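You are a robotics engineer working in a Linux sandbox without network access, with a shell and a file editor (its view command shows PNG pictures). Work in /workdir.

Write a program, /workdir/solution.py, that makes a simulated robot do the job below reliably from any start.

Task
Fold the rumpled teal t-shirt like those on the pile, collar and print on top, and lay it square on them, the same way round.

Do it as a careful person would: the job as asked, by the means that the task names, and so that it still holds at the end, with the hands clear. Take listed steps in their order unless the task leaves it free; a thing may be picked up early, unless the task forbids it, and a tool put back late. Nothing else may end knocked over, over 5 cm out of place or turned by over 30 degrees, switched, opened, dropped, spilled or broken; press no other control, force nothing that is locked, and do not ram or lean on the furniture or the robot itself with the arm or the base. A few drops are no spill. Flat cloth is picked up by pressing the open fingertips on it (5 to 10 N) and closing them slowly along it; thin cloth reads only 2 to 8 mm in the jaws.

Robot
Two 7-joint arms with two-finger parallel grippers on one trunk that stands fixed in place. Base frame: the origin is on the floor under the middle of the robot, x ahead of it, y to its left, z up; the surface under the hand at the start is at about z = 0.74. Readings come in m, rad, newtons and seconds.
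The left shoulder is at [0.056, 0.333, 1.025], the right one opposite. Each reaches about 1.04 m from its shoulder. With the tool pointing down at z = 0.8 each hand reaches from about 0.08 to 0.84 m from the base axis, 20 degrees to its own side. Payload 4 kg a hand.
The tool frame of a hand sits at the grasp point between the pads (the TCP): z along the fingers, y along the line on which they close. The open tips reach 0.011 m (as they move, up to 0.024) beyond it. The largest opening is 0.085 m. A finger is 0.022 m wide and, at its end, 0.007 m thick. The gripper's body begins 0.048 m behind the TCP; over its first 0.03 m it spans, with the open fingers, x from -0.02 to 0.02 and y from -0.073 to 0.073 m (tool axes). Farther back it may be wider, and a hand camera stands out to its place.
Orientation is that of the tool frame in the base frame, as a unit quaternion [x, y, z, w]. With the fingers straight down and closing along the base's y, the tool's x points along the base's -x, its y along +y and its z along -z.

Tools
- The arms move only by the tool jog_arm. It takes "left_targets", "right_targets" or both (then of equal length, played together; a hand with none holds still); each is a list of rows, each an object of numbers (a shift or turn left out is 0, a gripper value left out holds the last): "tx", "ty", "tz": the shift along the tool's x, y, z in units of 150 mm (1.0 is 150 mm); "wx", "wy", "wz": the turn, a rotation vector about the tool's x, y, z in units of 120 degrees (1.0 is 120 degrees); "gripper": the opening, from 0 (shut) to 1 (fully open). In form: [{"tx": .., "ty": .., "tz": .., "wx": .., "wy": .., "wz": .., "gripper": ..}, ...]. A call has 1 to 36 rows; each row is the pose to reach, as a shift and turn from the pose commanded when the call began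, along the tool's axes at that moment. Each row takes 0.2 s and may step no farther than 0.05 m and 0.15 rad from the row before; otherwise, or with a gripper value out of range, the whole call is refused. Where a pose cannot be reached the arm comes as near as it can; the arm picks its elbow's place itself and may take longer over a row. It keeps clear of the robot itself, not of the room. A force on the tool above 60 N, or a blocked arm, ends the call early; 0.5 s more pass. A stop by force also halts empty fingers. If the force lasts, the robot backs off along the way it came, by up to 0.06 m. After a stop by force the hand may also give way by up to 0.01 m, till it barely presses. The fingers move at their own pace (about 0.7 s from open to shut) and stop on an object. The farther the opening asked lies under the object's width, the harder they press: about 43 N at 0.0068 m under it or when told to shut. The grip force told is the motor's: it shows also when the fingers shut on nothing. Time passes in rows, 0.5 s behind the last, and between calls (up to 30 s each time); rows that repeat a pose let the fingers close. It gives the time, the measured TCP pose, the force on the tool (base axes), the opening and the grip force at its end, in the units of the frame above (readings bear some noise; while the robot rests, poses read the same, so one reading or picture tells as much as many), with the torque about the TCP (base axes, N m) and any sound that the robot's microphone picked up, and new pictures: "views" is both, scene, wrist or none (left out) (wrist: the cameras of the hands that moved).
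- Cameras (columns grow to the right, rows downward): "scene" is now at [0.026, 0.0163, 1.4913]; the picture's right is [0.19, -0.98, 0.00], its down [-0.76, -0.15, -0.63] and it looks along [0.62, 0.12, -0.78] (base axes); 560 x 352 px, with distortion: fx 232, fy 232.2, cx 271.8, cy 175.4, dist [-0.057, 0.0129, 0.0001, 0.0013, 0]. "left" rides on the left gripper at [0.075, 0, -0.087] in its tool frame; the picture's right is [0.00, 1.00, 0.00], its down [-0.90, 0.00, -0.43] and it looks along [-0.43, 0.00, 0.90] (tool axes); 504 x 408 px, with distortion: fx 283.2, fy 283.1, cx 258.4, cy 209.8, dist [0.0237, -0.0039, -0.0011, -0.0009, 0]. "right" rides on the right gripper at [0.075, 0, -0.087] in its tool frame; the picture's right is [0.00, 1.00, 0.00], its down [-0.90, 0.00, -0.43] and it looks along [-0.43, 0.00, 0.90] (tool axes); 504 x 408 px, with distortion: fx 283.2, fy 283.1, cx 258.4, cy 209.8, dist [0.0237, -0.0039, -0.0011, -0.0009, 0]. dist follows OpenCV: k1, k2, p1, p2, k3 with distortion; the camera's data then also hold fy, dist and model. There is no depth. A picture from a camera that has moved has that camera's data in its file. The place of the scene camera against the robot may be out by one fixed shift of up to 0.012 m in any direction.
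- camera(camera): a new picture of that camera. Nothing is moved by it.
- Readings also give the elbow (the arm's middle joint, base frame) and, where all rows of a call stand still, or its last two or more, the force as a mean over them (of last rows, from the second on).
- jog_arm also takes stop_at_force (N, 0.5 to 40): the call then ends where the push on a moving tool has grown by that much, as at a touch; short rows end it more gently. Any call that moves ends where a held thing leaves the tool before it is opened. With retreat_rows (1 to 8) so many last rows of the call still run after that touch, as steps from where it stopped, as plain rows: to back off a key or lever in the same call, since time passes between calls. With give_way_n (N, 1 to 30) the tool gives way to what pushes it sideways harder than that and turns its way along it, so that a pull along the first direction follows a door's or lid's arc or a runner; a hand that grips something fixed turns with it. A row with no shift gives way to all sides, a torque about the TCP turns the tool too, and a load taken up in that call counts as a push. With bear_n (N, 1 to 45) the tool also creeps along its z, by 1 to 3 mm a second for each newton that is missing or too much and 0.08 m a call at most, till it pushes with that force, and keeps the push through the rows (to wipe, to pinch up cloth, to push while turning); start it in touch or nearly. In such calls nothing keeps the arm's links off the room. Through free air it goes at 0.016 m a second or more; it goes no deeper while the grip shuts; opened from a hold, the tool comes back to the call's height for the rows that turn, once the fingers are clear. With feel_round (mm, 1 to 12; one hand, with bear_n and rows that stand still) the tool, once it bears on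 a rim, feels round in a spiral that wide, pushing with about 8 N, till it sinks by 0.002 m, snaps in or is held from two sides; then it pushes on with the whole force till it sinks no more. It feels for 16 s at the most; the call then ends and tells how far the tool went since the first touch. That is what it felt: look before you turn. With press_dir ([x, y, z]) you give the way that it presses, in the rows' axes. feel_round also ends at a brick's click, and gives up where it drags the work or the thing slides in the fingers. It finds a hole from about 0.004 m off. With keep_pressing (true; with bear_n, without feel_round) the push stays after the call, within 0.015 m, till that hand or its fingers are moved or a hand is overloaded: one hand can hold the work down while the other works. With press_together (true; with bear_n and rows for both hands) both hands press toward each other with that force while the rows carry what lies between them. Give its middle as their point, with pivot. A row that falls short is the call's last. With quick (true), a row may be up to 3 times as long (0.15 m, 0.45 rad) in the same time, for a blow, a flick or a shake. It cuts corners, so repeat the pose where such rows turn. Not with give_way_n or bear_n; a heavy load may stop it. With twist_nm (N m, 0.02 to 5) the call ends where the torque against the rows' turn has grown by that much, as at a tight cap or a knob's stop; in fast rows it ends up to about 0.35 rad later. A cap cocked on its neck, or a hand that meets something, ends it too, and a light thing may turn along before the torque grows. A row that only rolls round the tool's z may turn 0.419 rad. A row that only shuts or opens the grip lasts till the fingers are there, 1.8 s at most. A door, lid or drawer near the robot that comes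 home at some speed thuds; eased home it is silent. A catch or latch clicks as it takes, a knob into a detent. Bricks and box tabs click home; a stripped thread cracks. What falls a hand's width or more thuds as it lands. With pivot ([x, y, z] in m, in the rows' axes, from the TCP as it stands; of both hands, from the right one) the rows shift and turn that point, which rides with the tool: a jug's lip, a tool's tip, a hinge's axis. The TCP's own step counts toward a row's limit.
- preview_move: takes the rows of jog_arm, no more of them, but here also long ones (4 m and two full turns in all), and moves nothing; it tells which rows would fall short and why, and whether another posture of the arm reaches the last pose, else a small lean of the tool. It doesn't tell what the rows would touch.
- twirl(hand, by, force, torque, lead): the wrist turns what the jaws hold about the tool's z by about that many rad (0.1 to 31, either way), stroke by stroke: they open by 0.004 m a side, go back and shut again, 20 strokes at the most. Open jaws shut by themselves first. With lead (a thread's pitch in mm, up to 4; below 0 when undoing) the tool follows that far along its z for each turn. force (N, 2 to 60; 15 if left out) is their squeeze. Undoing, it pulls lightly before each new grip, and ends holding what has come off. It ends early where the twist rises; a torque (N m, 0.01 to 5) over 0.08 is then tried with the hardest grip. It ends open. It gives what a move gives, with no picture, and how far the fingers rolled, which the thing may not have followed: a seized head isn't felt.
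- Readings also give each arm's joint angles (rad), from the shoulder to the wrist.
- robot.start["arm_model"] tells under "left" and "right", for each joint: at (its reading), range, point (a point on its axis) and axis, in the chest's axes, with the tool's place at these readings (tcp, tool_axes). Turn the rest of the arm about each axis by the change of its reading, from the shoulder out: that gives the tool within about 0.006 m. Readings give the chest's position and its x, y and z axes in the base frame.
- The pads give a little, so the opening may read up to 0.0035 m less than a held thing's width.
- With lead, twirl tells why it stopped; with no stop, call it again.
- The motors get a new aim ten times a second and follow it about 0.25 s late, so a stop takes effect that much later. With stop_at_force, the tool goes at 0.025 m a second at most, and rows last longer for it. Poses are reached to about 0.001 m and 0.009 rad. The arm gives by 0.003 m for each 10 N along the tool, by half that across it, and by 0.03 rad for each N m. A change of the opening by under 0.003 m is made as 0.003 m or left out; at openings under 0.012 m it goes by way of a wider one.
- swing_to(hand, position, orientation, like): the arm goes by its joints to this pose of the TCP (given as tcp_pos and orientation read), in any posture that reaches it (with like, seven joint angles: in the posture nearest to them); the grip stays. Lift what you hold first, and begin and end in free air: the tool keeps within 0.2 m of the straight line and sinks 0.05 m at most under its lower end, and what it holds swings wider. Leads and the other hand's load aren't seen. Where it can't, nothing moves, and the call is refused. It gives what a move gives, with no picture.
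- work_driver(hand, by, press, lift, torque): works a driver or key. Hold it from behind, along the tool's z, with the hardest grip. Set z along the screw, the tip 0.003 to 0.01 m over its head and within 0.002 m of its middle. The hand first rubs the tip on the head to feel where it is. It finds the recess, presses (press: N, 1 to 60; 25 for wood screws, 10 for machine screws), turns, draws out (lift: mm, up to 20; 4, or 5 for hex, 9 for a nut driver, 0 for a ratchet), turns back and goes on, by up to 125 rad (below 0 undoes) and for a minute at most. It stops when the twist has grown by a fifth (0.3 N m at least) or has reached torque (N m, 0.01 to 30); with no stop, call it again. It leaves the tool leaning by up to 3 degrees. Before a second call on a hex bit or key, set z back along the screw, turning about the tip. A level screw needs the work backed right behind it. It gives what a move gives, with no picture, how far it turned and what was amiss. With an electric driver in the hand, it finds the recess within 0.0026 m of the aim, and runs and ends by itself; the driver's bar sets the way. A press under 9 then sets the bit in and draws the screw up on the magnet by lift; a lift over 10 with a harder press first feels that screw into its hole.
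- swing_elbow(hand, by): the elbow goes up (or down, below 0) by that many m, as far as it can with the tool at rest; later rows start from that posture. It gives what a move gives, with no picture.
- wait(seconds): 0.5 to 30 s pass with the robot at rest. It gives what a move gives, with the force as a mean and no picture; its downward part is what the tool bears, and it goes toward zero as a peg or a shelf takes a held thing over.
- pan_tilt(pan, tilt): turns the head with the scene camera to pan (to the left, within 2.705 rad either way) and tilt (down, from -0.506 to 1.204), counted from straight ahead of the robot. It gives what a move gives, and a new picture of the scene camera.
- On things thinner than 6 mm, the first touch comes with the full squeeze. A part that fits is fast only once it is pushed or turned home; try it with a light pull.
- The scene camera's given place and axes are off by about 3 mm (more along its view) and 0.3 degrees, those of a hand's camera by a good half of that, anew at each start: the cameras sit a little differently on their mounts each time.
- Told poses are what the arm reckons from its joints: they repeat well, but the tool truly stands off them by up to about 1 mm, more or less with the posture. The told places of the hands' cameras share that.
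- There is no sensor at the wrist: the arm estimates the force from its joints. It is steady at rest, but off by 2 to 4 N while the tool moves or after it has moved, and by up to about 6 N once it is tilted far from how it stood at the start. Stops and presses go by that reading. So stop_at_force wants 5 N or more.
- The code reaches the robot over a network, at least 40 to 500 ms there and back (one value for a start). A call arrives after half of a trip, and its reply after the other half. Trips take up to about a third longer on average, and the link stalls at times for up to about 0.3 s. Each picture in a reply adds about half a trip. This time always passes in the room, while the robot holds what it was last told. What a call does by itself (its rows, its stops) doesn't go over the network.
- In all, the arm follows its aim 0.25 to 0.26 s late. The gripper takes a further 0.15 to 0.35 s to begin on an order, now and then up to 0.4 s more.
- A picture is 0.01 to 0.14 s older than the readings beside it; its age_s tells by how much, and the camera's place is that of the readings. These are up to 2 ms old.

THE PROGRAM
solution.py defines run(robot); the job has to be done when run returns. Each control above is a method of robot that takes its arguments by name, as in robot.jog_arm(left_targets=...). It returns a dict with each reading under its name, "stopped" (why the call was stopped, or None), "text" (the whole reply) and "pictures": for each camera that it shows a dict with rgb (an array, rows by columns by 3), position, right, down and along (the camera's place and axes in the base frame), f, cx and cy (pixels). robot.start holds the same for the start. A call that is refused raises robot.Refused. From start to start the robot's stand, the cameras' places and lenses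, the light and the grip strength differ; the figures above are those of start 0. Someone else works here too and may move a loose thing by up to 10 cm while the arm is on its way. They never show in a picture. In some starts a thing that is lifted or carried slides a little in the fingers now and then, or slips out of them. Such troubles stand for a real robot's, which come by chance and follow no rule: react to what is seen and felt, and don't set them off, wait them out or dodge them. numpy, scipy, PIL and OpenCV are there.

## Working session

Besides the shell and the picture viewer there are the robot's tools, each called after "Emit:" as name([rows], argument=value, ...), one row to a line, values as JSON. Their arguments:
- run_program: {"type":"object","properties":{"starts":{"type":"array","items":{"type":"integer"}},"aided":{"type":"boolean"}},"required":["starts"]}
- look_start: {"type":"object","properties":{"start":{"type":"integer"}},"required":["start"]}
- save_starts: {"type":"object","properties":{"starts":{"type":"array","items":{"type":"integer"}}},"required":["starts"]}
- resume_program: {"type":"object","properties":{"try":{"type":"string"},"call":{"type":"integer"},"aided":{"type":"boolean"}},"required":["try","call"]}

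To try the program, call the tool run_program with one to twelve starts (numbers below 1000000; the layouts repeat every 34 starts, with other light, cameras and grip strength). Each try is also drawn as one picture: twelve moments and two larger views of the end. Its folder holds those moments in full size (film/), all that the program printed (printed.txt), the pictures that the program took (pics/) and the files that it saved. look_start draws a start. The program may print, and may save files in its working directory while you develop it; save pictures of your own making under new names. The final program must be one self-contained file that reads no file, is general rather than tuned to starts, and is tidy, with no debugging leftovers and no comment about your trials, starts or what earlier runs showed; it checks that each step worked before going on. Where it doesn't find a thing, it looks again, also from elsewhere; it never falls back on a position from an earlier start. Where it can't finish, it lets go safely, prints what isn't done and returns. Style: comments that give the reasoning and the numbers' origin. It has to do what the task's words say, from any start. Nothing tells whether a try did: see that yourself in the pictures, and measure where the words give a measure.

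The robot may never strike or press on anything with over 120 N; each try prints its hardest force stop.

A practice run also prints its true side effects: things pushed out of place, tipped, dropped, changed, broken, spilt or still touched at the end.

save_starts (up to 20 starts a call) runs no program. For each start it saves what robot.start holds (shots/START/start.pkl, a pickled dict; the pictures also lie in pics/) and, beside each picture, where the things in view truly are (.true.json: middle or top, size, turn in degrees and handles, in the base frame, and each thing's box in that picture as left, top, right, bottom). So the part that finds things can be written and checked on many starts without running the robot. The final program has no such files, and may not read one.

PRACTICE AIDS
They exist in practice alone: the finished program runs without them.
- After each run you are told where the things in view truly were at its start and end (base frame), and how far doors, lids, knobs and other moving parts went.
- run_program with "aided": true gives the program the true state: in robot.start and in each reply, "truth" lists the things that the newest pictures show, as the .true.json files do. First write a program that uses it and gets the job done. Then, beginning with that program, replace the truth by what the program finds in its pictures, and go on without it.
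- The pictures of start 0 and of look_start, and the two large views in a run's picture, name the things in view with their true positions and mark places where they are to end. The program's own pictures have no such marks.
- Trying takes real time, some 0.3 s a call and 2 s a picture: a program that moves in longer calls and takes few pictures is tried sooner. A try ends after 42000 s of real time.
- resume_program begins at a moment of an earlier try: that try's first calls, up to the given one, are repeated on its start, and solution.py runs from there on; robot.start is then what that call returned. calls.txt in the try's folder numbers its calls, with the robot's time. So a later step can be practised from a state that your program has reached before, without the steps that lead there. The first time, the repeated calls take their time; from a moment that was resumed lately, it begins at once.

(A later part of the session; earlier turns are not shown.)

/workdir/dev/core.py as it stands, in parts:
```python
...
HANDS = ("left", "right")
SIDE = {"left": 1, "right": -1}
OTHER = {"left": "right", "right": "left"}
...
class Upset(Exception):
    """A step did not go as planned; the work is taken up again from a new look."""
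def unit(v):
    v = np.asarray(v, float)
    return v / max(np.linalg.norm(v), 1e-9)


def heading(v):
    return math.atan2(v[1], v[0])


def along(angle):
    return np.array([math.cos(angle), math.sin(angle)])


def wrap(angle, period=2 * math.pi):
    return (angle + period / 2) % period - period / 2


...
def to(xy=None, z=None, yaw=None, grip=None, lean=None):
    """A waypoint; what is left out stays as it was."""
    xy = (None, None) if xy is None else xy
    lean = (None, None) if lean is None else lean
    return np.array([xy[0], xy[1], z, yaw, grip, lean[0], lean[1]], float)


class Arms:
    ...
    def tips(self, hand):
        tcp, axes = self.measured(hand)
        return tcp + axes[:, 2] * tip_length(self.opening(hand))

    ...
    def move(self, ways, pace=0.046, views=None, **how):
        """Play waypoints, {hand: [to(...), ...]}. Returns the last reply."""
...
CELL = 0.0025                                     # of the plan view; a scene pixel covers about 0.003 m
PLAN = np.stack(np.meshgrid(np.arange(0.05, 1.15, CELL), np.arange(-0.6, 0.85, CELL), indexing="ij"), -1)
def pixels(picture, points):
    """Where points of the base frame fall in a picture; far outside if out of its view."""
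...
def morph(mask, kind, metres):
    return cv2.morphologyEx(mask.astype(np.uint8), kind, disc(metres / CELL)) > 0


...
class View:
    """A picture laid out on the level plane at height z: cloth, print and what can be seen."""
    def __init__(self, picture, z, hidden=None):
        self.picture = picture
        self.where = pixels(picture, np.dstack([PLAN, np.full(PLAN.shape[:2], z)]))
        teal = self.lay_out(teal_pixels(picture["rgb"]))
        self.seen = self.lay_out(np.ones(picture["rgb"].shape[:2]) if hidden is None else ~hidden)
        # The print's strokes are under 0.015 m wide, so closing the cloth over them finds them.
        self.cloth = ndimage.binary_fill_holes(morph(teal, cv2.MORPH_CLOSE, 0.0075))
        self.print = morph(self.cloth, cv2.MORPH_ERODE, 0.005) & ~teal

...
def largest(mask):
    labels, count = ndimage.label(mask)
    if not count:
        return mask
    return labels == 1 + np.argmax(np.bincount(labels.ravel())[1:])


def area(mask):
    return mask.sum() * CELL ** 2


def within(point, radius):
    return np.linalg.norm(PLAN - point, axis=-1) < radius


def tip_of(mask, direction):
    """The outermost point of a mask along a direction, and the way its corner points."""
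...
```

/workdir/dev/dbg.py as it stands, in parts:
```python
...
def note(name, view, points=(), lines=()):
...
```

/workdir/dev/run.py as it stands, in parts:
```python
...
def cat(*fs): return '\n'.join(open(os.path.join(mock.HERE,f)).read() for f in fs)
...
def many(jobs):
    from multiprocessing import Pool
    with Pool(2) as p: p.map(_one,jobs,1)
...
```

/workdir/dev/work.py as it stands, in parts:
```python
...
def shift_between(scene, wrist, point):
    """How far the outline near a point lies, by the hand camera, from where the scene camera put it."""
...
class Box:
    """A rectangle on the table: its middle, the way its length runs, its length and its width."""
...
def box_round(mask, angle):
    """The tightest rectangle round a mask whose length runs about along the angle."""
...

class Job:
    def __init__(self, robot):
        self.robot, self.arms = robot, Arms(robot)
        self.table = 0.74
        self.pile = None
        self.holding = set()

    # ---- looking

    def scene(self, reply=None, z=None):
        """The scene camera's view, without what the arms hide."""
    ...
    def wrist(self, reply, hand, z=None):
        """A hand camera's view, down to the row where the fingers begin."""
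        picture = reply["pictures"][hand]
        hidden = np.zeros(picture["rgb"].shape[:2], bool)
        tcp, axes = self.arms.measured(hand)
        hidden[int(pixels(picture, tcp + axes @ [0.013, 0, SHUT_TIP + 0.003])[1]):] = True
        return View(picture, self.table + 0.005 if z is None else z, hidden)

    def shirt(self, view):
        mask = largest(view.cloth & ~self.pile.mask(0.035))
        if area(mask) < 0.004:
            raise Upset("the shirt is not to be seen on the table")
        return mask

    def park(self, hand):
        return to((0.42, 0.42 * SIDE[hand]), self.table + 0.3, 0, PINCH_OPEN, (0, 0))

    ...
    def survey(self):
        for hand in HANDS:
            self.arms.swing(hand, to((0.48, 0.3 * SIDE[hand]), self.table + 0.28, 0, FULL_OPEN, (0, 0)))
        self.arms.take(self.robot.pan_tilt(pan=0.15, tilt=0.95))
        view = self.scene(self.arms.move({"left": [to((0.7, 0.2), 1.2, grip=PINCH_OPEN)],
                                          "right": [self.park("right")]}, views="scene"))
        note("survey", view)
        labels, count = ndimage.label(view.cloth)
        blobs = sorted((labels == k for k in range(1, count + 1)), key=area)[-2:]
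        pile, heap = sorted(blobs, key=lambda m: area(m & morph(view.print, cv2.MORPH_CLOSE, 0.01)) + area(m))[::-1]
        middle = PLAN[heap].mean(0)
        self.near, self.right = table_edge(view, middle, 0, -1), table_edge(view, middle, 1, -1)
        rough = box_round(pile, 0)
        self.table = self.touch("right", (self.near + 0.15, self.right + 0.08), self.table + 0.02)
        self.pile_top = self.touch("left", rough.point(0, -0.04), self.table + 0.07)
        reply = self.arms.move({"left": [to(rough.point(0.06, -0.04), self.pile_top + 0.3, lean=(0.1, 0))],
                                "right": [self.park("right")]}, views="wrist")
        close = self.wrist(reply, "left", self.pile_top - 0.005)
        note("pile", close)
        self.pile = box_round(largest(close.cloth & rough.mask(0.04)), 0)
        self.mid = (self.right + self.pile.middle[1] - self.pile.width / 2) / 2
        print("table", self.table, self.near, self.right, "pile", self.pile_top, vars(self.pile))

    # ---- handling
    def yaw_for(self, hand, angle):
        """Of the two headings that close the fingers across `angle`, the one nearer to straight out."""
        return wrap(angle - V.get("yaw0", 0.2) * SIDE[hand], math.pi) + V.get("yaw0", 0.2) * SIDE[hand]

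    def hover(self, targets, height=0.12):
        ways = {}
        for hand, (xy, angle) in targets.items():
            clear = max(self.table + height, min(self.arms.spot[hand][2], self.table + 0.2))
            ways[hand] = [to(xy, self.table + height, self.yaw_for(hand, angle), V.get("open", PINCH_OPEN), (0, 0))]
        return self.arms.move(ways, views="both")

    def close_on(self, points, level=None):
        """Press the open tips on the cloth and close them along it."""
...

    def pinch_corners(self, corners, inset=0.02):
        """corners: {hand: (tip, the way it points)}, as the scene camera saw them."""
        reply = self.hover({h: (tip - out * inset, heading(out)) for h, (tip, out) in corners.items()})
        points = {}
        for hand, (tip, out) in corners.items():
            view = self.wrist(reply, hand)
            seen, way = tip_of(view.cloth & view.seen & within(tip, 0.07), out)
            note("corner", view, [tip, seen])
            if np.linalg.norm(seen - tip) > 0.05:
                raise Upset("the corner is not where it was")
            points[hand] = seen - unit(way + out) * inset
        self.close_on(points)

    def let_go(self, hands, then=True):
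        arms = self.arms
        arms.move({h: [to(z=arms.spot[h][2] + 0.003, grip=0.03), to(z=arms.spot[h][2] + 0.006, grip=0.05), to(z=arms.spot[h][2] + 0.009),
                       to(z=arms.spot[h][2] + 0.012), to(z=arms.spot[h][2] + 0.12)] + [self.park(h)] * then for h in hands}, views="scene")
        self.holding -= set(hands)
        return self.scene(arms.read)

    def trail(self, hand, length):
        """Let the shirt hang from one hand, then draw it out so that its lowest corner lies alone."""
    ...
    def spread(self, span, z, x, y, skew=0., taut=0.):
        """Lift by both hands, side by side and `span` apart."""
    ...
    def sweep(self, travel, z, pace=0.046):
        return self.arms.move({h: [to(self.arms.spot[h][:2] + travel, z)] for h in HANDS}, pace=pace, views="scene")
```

View /workdir/dev/t.png

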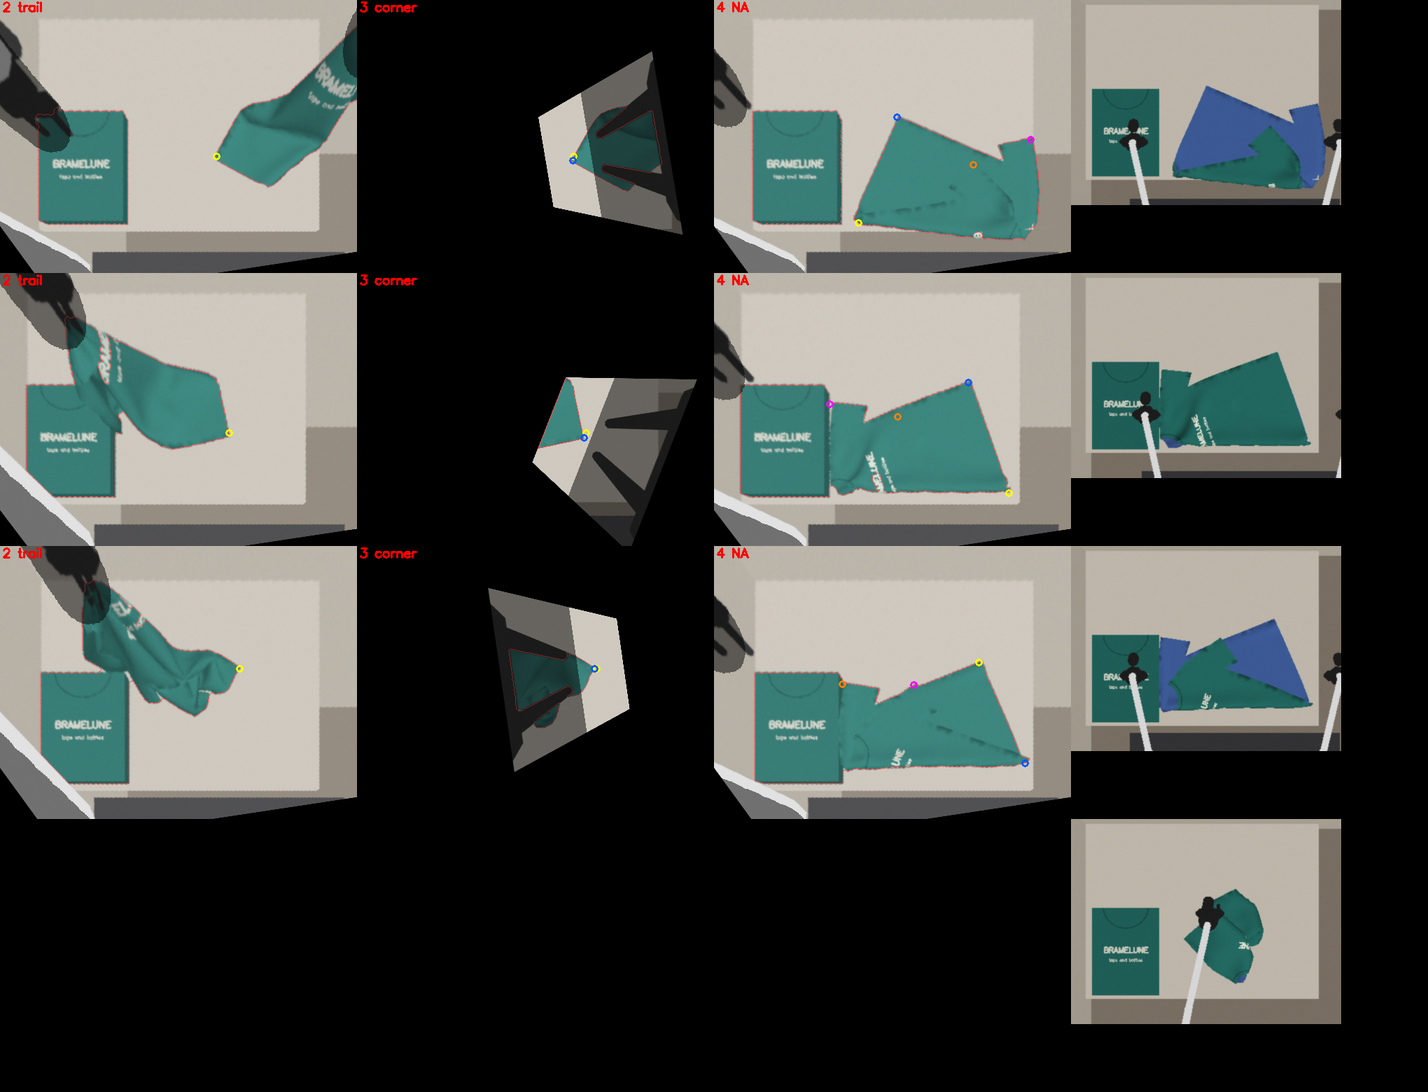

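```bash
cd /workdir/dev; python3 - <<'E'
s=open('work.py').read()
s=s.replace('''        pile, heap = sorted(blobs, key=lambda m: area(m & morph(view.print, cv2.MORPH_CLOSE, 0.01)) + area(m))[::-1]
''','''        heap, pile = sorted(blobs, key=lambda m: area(m) / area(box_round(m, 0).mask()))
''')
s=s.replace('''        print("table", self.table, self.near, self.right, "pile", self.pile_top, vars(self.pile))
''','''        self.centre = max(0.57, self.near + 0.33)
        print("table", np.round([self.table, self.near, self.right], 3), "pile", np.round([self.pile_top, *self.pile.middle, self.pile.angle, self.pile.length, self.pile.width], 3))
''')
s=s.replace('''class Job:
''','''def outline(mask):
    return mask & ~morph(mask, cv2.MORPH_ERODE, CELL)


def cell_values(image, points):
    index = np.round((points - PLAN[0, 0]) / CELL).astype(int)
    return image[np.clip(index[..., 0], 0, image.shape[0] - 1), np.clip(index[..., 1], 0, image.shape[1] - 1)]


def print_middle(view, mask):
    """The middle of the lettering, or None where there is none."""
    marks = view.print & mask
    marks &= largest(morph(marks, cv2.MORPH_DILATE, 0.02))
    return PLAN[marks].mean(0) if area(marks) > 0.0001 else None


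def middle_line(mask, lettering):
    """The line through the print about which the outline is most nearly its own mirror image,
    as a Box heading for the collar, and the share of the shirt that its mirror image covers."""
    edge = PLAN[outline(mask)][::3]
    apart = ndimage.distance_transform_edt(~outline(mask)) * CELL
    start = math.copysign(math.pi / 2, lettering[1] - PLAN[mask][:, 1].mean())

    def mirrored(box, points):
        return points - 2 * box.local(points)[:, 1:] * box.axes[1]

    lines = [Box(lettering + [shift, 0], start + angle, 0, 0)
             for angle in np.radians(np.arange(-30, 30.1, 1)) for shift in np.arange(-0.015, 0.016, CELL)]
    line = max(lines, key=lambda box: np.exp(-(cell_values(apart, mirrored(box, edge)) / 0.012) ** 2).mean())
    return line, cell_values(mask, mirrored(line, PLAN[mask])).mean()


def ends_of(mask, box, across):
    """Where a line along the box, so far across, enters and leaves the cloth."""
    local = box.local(PLAN[mask])
    run = local[np.abs(local[:, 1] - across) < 0.004, 0]
    if len(run) < 50:
        raise Upset("the fold line misses the shirt")
    return run.min(), run.max()


class Job:
''')
s+='''
    def pinch_points(self, view, targets):
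        """targets: {hand: (point in the scene view, heading of the fold line)}."""
        reply = self.hover(targets, 0.14)
        points = {}
        for hand, (point, _) in targets.items():
            close = self.wrist(reply, hand)
            shift, misfit = shift_between(view, close, point)
            note(f"point {shift.round(3)} {misfit:.2f}", close, [point, point + shift])
            if misfit > 0.1 or np.abs(shift).max() > 0.04:
                raise Upset("the shirt is not where it was")
            points[hand] = point + shift
        self.close_on(points)

    # ---- spreading

    def collar_tip(self, view):
        mask = self.shirt(view)
        middle, lettering = PLAN[mask].mean(0), print_middle(view, mask)
        points = PLAN[morph(mask, cv2.MORPH_OPEN, CELL) & (True if lettering is None else within(lettering, 0.09))]
        tip = points[np.argmax(np.linalg.norm(points - middle, axis=1))]
        note("collar", view, [tip, middle] + [lettering] * (lettering is not None))
        return tip, unit(tip - middle), lettering

    def take_collar(self):
        tip, out, lettering = self.collar_tip(self.scene(z=self.table + 0.04))
        hand = "left" if tip[1] > 0.02 else "right"
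        spot = tip - out * 0.04
        reply = self.arms.move({hand: [to(spot + [0.03, 0], self.table + 0.33, 0, lean=(0.3, 0))],
                                OTHER[hand]: [self.park(OTHER[hand])]}, views="wrist")
        tip, out, _ = self.collar_tip(self.wrist(reply, hand, self.table + 0.012))
        self.pinch_corners({hand: (tip, out)}, height=0.16)
        return hand

    def open_out(self, collar):
        """From the collar in one hand to the shirt lying with one whole side, sleeve to hem, to the fore."""
        hem = OTHER[collar]
        self.pinch_corners({hem: self.trail(collar, 0.6)})
        self.spread(V.get("na", 0.46), self.table + 0.5, self.near + 0.58, self.mid + 0.06 * SIDE[hem], taut=0.2)
        self.sweep((-0.52, 0), self.table + 0.045)
        view = self.let_go(HANDS)
        mask = self.shirt(view)
        corners = {hem: tip_of(mask, along(0.45 * SIDE[hem])), collar: tip_of(mask, along(0.8 * SIDE[collar]))}
        note("open", view, [c[0] for c in corners.values()])
        return corners, hem

    def lay_flat(self, corners, hem):
        """Hang the shirt by a sleeve and the hem corner of the same side and lay it down print up."""
        arms = self.arms
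        self.pinch_corners(corners)
        span = np.linalg.norm(arms.tips("left") - arms.tips("right")) + V.get("bd", -0.005)
        self.spread(span, self.table + 0.68, self.centre + 0.05, self.mid + 0.05 * SIDE[hem])
        picture = arms.read["pictures"]["scene"]
        wall = np.dstack([np.full(PLAN.shape[:2], self.centre + 0.05), PLAN[..., 1], PLAN[..., 0] + 0.4])
        upright = View(picture, wall)
        sheet = largest(upright.cloth & (np.abs(wall[..., 1] - self.mid) < 0.36) & (wall[..., 2] > self.table + 0.12))
        shown = area(upright.print & sheet)
        way = 1 if shown > 0.0005 else -1
        note(f"hang {shown:.4f}", upright)
        # The sleeve stands 0.1 m further out than the hem, so the hands stand askew by that much.
        lead = {h: -way * V.get("skew", 0.1) * (h == hem) for h in HANDS}
        for x, z in ((self.centre - way * 0.36, 0.70), (self.centre + way * 0.33, 0.02)):
            ways = {h: [to((x + lead[h] * (z < 0.1) , arms.spot[h][1]), self.table + z + way * lead[h] * (z > 0.1))] for h in HANDS}
            arms.move(ways, views="scene")
        return self.let_go(HANDS), way

    # ---- folding

    def tuck(self, view, line, across, lift, final=None):
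        """Pinch both ends of a fold line and lift it till the flap hangs; on the way back and down
        the flap trails under the body."""
        arms = self.arms
        mask = self.shirt(view)
        low, high = ends_of(mask, line, across)
        ends = sorted(((line.point(low + V.get("inset", 0.02), across), 0), (line.point(high - V.get("inset", 0.02), across), 1)), key=lambda e: -e[0][1])
        note("tuck", view, [e[0] for e in ends], [[line.point(-0.5, 0), line.point(0.25, 0)]])
        self.pinch_points(view, {h: (end[0], line.angle) for h, end in zip(HANDS, ends)})
        out = line.axes[1] * np.sign(across)
        start = {h: arms.tips(h)[:2] for h in HANDS}
        wide = unit(start["left"] - start["right"])
        if final is not None:
            half = np.linalg.norm(start["left"] - start["right"]) / 2
            wide, out = np.array([0, 1]), np.array([np.sign(out[0]), 0])
            start = {h: np.array([final, self.mid + SIDE[h] * half]) for h in HANDS}
        ways = {}
        for h, (_, collar_end) in zip(HANDS, ends):
            up = lift if collar_end or final is not None else V.get("hemlift", lift)
            here = start[h] + wide * SIDE[h] * V.get("pull", 0.003)
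            ways[h] = [to(z=self.table + 0.02), to(here - out * (up - 0.02), self.table + up, math.pi / 2 * SIDE[h] if final is not None else None)]
        arms.move(ways, views="scene")
        self.snap()
        arms.move({h: [to(start[h] + wide * SIDE[h] * V.get("pull", 0.003) + out * V.get("over", 0.015), self.table + V.get("drop", 0.02))] for h in HANDS},
                  pace=V.get("pace", 0.035), views="scene")
        return self.let_go(HANDS)

    def snap(self):
        pass

    def fold_sides(self, view, way):
        mask = self.shirt(view)
        lettering = print_middle(view, mask)
        note("flat", view)
        if lettering is None:
            raise Upset("the print is not on top")
        line, even = middle_line(mask, lettering)
        print("even", round(even, 3), "angle", round(math.degrees(line.angle)), "area", round(area(mask), 3))
        if even < V.get("even", 0.75):
            raise Upset("the shirt does not lie flat")
        half = self.pile.width / 2 + 0.003
        sign = np.sign(line.axes[1][0]) * way
        if V.get("full"):
            view = self.tuck(view, line, sign * half, 0.53, self.centre + way * half)
        else:
            view = self.tuck(view, line, sign * half, 0.25)
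        mask = self.shirt(view)
        line = self.straight_edge(mask, line, sign)
        view = self.tuck(view, line, -sign * (self.pile.width + V.get("extra", 0.003)), V.get("lift2", 0.24))
        return view, line

    def straight_edge(self, mask, line, sign):
        """The folded edge on one side, as a line heading like the given one."""
        local = line.local(PLAN[mask])
        low, high = np.percentile(local[:, 0], [0, 100])
        stations = np.linspace(low + 0.06, high - 0.08, 20)
        edge = [(sign * local[np.abs(local[:, 0] - s) < 0.005, 1]).max() * sign for s in stations]
        slope, offset = np.polyfit(stations, edge, 1)
        print("edge bow", np.round(edge - np.polyval([slope, offset], stations), 3).tolist())
        return Box(line.point(0, offset), line.angle + math.atan(slope), 0, 0)

    def stack(self, view, line):
        """Pinch both ends of the cross fold, carry the shirt round and lay it on the pile, collar first."""
        arms, pile = self.arms, self.pile
        mask = self.shirt(view)
        strip = box_round(mask, line.angle)
        at = strip.length / 2 - pile.length - V.get("long", 0.008)
        cross = Box(strip.point(at, 0), strip.angle + math.pi / 2, 0, 0)
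        low, high = ends_of(mask, cross, 0)
        inset = V.get("inset2", 0.02)
        points = {"left": cross.point(high - inset, 0), "right": cross.point(low + inset, 0)}
        note(f"strip {strip.length:.3f} {strip.width:.3f} {high - low:.3f}", view, list(points.values()))
        print("strip", round(strip.length, 3), round(strip.width, 3), round(high - low, 3))
        self.fixed_yaw = {h: wrap(strip.angle) - SIDE[h] * math.pi / 2 for h in HANDS}
        self.pinch_points(view, {h: (p, None) for h, p in points.items()})
        start = {h: arms.tips(h)[:2] for h in HANDS}
        middle, half = (start["left"] + start["right"]) / 2, np.linalg.norm(start["left"] - start["right"]) / 2 + 0.002
        top = self.pile_top + pile.length + 0.02

        def pair(point, angle, z):
            return {h: to(point + along(angle + math.pi / 2) * SIDE[h] * half, z, angle - SIDE[h] * math.pi / 2) for h in HANDS}

        angle = wrap(strip.angle)
        far = pile.point(pile.length / 2 + V.get("beyond", 0.0), 0)
        steps = [pair(middle, angle, top - 0.1)]
        steps += [pair(middle + (far - middle) * s, angle + (pile.angle - angle) * min(1, 1.3 * s), top + 0.0 - 0.1 * (1 - s) ** 3) for s in np.linspace(0.1, 1, 6)]
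        arms.move({h: [s[h] for s in steps] for h in HANDS}, views="both")
        last = pair(pile.point(-pile.length / 2 + V.get("short", 0.008), 0), pile.angle, self.pile_top + V.get("drop2", 0.025))
        arms.move({h: [last[h]] for h in HANDS}, pace=V.get("pace", 0.035), views="both")
        arms.move({h: [to(z=arms.spot[h][2] + 0.002, grip=0.02), to(z=arms.spot[h][2] + 0.004, grip=0.035), to(z=arms.spot[h][2] + 0.007),
                       to(z=arms.spot[h][2] + 0.01), to(z=arms.spot[h][2] + 0.12)] for h in HANDS})
        self.holding = set()
        reply = arms.move({"left": [to(pile.point(-0.1, 0.05), self.pile_top + 0.3), to(pile.point(0.06, -0.04), yaw=0, lean=(0.1, 0))],
                           "right": [to((0.42, 0.05), self.table + 0.25), to((0.45, -0.2), yaw=0.6)]}, views="both")
        corners = [pile.point(a * pile.length / 2, b * pile.width / 2) for a, b in ((1, 1), (1, -1), (-1, -1), (-1, 1), (1, 1))]
        note("end", self.wrist(reply, "left", self.pile_top + 0.02), lines=[corners])
        note("endscene", self.scene(reply, self.pile_top + 0.02), lines=[corners])
'''
s=s.replace('''        return wrap(angle - V.get("yaw0"''','''        if angle is None:
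            return self.fixed_yaw[hand]
        return wrap(angle - V.get("yaw0"''')
s=s.replace("def pinch_corners(self, corners, inset=0.02):","def pinch_corners(self, corners, inset=0.02, height=0.12):")
s=s.replace("for h, (tip, out) in corners.items()})\n        points = {}","for h, (tip, out) in corners.items()}, height)\n        points = {}")
open('work.py','w').write(s)
s=open('core.py').read()
s=s.replace("        self.where = pixels(picture, np.dstack([PLAN, np.full(PLAN.shape[:2], z)]))","        self.where = pixels(picture, z if np.ndim(z) else np.dstack([PLAN, np.full(PLAN.shape[:2], z)]))")
open('core.py','w').write(s)
E
cat > x1.py <<'E'
def run(robot):
    job=Job(robot); job.survey(); arms=job.arms
    if hasattr(robot,'c'):
        c=robot.c; n=c.x[c.near(0,0.085,1),:2].astype(float); ctr=c.x[:,:2].mean(0)
        h='left' if n[1]>job.mid else 'right'
        job.hover({h:(n,heading(n-ctr))}); job.close_on({h:n})
    else:
        h=job.take_collar()
    corners,hem=job.open_out(h)
    view,way=job.lay_flat(corners,hem)
    view,line=job.fold_sides(view,way)
    job.stack(view,line)
E
cat > j.py <<'E'
from run import *
import glob
J=((1,0,{}),(3,1,{'full':1}),(4,2,{}),(0,3,{'full':1}))
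many([((cat('core.py','dbg.py','work.py','x1.py'),s,h),dict(V=V)) for s,h,V in J])
P=[]
for s,h,V in J:
    print(open(f'/tmp/m/{s}_{h}/printed.txt').read()); f=[a for a in sorted(glob.glob(f'/tmp/m/{s}_{h}/n*.png')) if a.split('_')[-1][:-4] in('hang','tuck','strip','end')]; P+=(f+['']*5)[:5]+[f'/tmp/m/{s}_{h}/top.png']
sheet(P,'/workdir/dev/t.png',6,0.55)
E
time python3 j.py | cut -c1-200
```

```text
table [ 0.74   0.248 -0.368] pile [0.779 0.451 0.466 0.    0.377 0.288]
span 0.53
span 0.454
even 0.954 angle -85 area 0.268
edge bow [-0.001, 0.002, 0.001, -0.001, -0.001, -0.001, -0.001, -0.002, -0.001, 0.001, 0.001, 0.0, 0.0, 0.005, 0.003, 0.0, -0.0, -0.001, -0.001, -0.003]
strip 0.597 0.401 0.38
  !!MOCK 127.7 wall left link 2
  !!MOCK 127.7 wall left link 4
  !!MOCK 128.4 wall left link 2
  !!MOCK 128.4 wall left link 4
  !!MOCK 128.5 wall left link 3
  !!MOCK 128.7 wall left link 1
  !!MOCK 128.7 wall left link 6
  !!MOCK 128.7 wall left link 7
  !!MOCK 131.9 wall left link 1
  !!MOCK 131.9 wall left link 2
  !!MOCK 131.9 wall left link 3
  !!MOCK 131.9 wall left link 4
  !!MOCK 131.9 wall left link 6
  !!MOCK 131.9 wall left link 7
  !!MOCK 133.9 wall left link 1
  !!MOCK 133.9 wall left link 2
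  !!MOCK 133.9 wall left link 3
  !!MOCK 133.9 wall left link 4
  !!MOCK 133.9 wall left link 6
  !!MOCK 133.9 wall left link 7
END clock 138 active 81 real 120

table [ 0.74   0.248 -0.318] pile [0.779 0.45  0.514 0.    0.375 0.293]
span 0.54
Traceback (most recent call last):
  File "/workdir/dev/run.py", line 10, in play
    try: g['run'](r)
         ~~~~~~~~^^^
  File "sol", line 736, in run
  File "sol", line 610, in lay_flat
  File "sol", line 526, in pinch_corners
sol.Upset: the corner is not where it was
END clock 65 active 26 real 42

table [ 0.74   0.2   -0.368] pile [0.779 0.4   0.465 0.    0.38  0.29 ]
span 0.54
Traceback (most recent call last):
  File "/workdir/dev/run.py", line 10, in play
    try: g['run'](r)
         ~~~~~~~~^^^
  File "sol", line 736, in run
  File "sol", line 610, in lay_flat
  File "sol", line 526, in pinch_corners
sol.Upset: the corner is not where it was
END clock 66 active 26 real 41

Traceback (most recent call last):
  File "/workdir/dev/run.py", line 10, in play
    try: g['run'](r)
         ~~~~~~~~^^^
  File "sol", line 728, in run
  File "sol", line 478, in survey
  File "sol", line 460, in touch
sol.Upset: felt no surface where one should be
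END clock 25 active 0 real 1

real	2m3.214s
user	3m29.220s
sys	0m0.695s
```

View /workdir/dev/t.png

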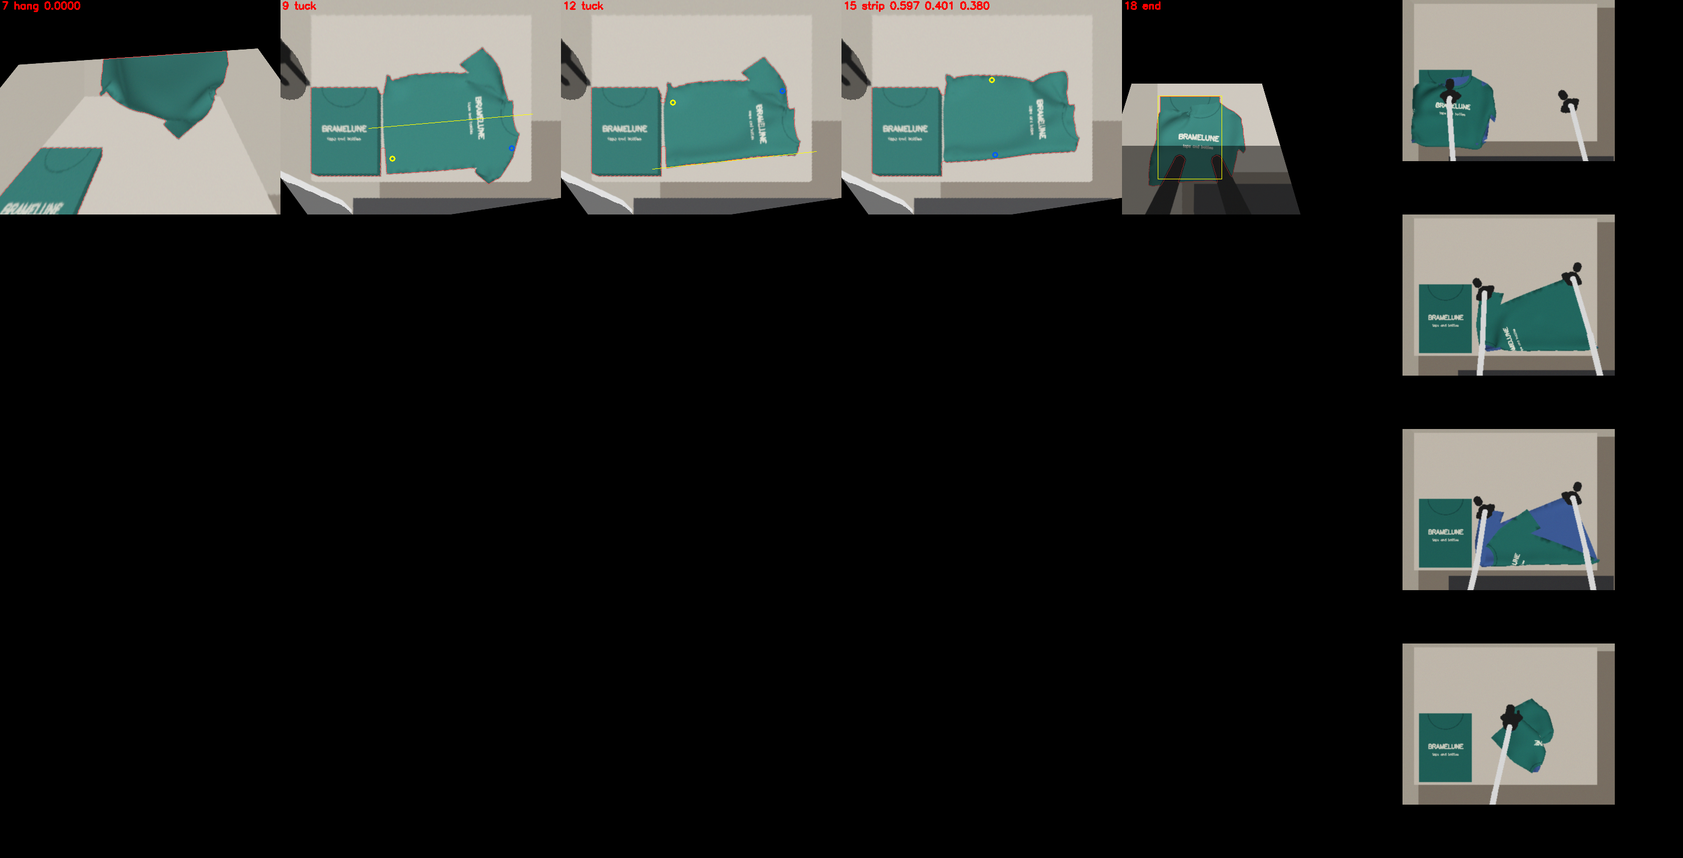

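```bash
cd /workdir/dev; grep -v "^      " /tmp/m/1_0/log.txt | tail -24 | cut -c1-130; python3 -c "
from run import *
sheet(['/tmp/m/1_0/film.png','/tmp/m/0_3/n00_survey.png'],'t.png',1,0.8)"
```

```text
[68.6|53] L[0.621, 0.15, 0.74] F[0, 2, 6] o3.0 R[0.549, -0.303, 0.74] F[0, -1, 5] o3.0 
[72.3|58] L[0.628, 0.255, 1.419] F[1, -1, 2] o3.0 R[0.628, -0.2, 1.42] F[-1, -1, 1] o3.0 
[74.3|60] L[0.938, 0.255, 1.34] F[1, -1, 2] o3.0 R[0.938, -0.2, 1.44] F[1, 1, 1] o3.0 
[79.3|66] L[0.348, 0.255, 0.759] F[1, 2, 0] o3.0 R[0.247, -0.2, 0.76] F[1, 2, 0] o3.0 
[82.9|69] L[0.42, 0.42, 1.04] F[1, -1, 0] o45.0 R[0.42, -0.42, 1.04] F[1, -1, -1] o45.0 
[86.1|70] L[0.353, 0.265, 0.88] F[4, 1, 0] o45.0 R[0.4, -0.275, 0.88] F[0, -2, 1] o45.0 
[87.4|71] L[0.346, 0.27, 0.746] F[1, -2, 0] o45.0 R[0.398, -0.27, 0.746] F[0, -1, 2] o45.0 
[89.2|73] L[0.346, 0.27, 0.74] F[1, -2, 4] o3.0 R[0.398, -0.27, 0.74] F[1, -1, 5] o3.0 
[91.6|77] L[0.574, 0.293, 0.99] F[2, 0, -1] o3.0 R[0.627, -0.253, 0.989] F[0, 0, -3] o3.0 
[94.2|80] L[0.33, 0.272, 0.759] F[-1, 2, 1] o3.0 R[0.383, -0.275, 0.759] F[-1, 0, 1] o3.0 
[98.8|82] L[0.42, 0.42, 1.04] F[1, 0, 0] o45.0 R[0.42, -0.42, 1.04] F[1, -1, 0] o45.0 
[101.9|83] L[0.608, 0.266, 0.88] F[0, 0, -1] o45.0 R[0.662, -0.23, 0.88] F[1, 1, 1] o45.0 
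[103.3|85] L[0.598, 0.27, 0.746] F[-3, 0, 1] o45.0 R[0.662, -0.206, 0.746] F[-1, -1, 0] o45.0 
[105.1|87] L[0.598, 0.27, 0.74] F[1, -1, 7] o3.0 R[0.662, -0.206, 0.74] F[-2, 1, 5] o3.0 
[107.3|90] L[0.379, 0.25, 0.979] F[0, 1, -1] o3.0 R[0.443, -0.232, 0.979] F[-1, 1, 1] o3.0 
[109.9|94] L[0.613, 0.275, 0.759] F[-1, 1, -2] o3.0 R[0.677, -0.207, 0.759] F[1, -1, -2] o3.0 
[114.4|97] L[0.42, 0.42, 1.04] F[0, -1, 0] o45.0 R[0.42, -0.42, 1.04] F[-1, 1, 1] o45.0 
[119.6|98] L[0.71, 0.09, 0.88] F[1, 0, 0] o45.0 R[0.37, 0.075, 0.88] F[1, 1, -1] o45.0 
[121.0|99] L[0.703, 0.103, 0.746] F[2, -1, -2] o45.0 R[0.355, 0.075, 0.746] F[-1, 0, 0] o45.0 
[122.8|102] L[0.703, 0.103, 0.74] F[1, -2, 5] o3.0 R[0.355, 0.075, 0.74] F[0, 0, 5] o3.0 
[128.4|110] L[0.64, 0.643, 1.176] F[0, 2, 1] o3.0 R[0.64, 0.29, 1.176] F[-1, 0, -1] o3.0 
[131.9|115] L[0.271, 0.643, 0.803] F[-1, 0, 1] o3.0 R[0.27, 0.29, 0.803] F[-1, -1, 0] o3.0 
[133.9|118] L[0.271, 0.643, 0.924] F[1, 2, 0] o35.0 R[0.27, 0.29, 0.924] F[-3, 0, 0] o35.0 
[138.3|120] L[0.511, 0.426, 1.079] F[1, 0, 1] o35.0 R[0.45, -0.2, 0.99] F[1, -1, -1] o35.0 
```

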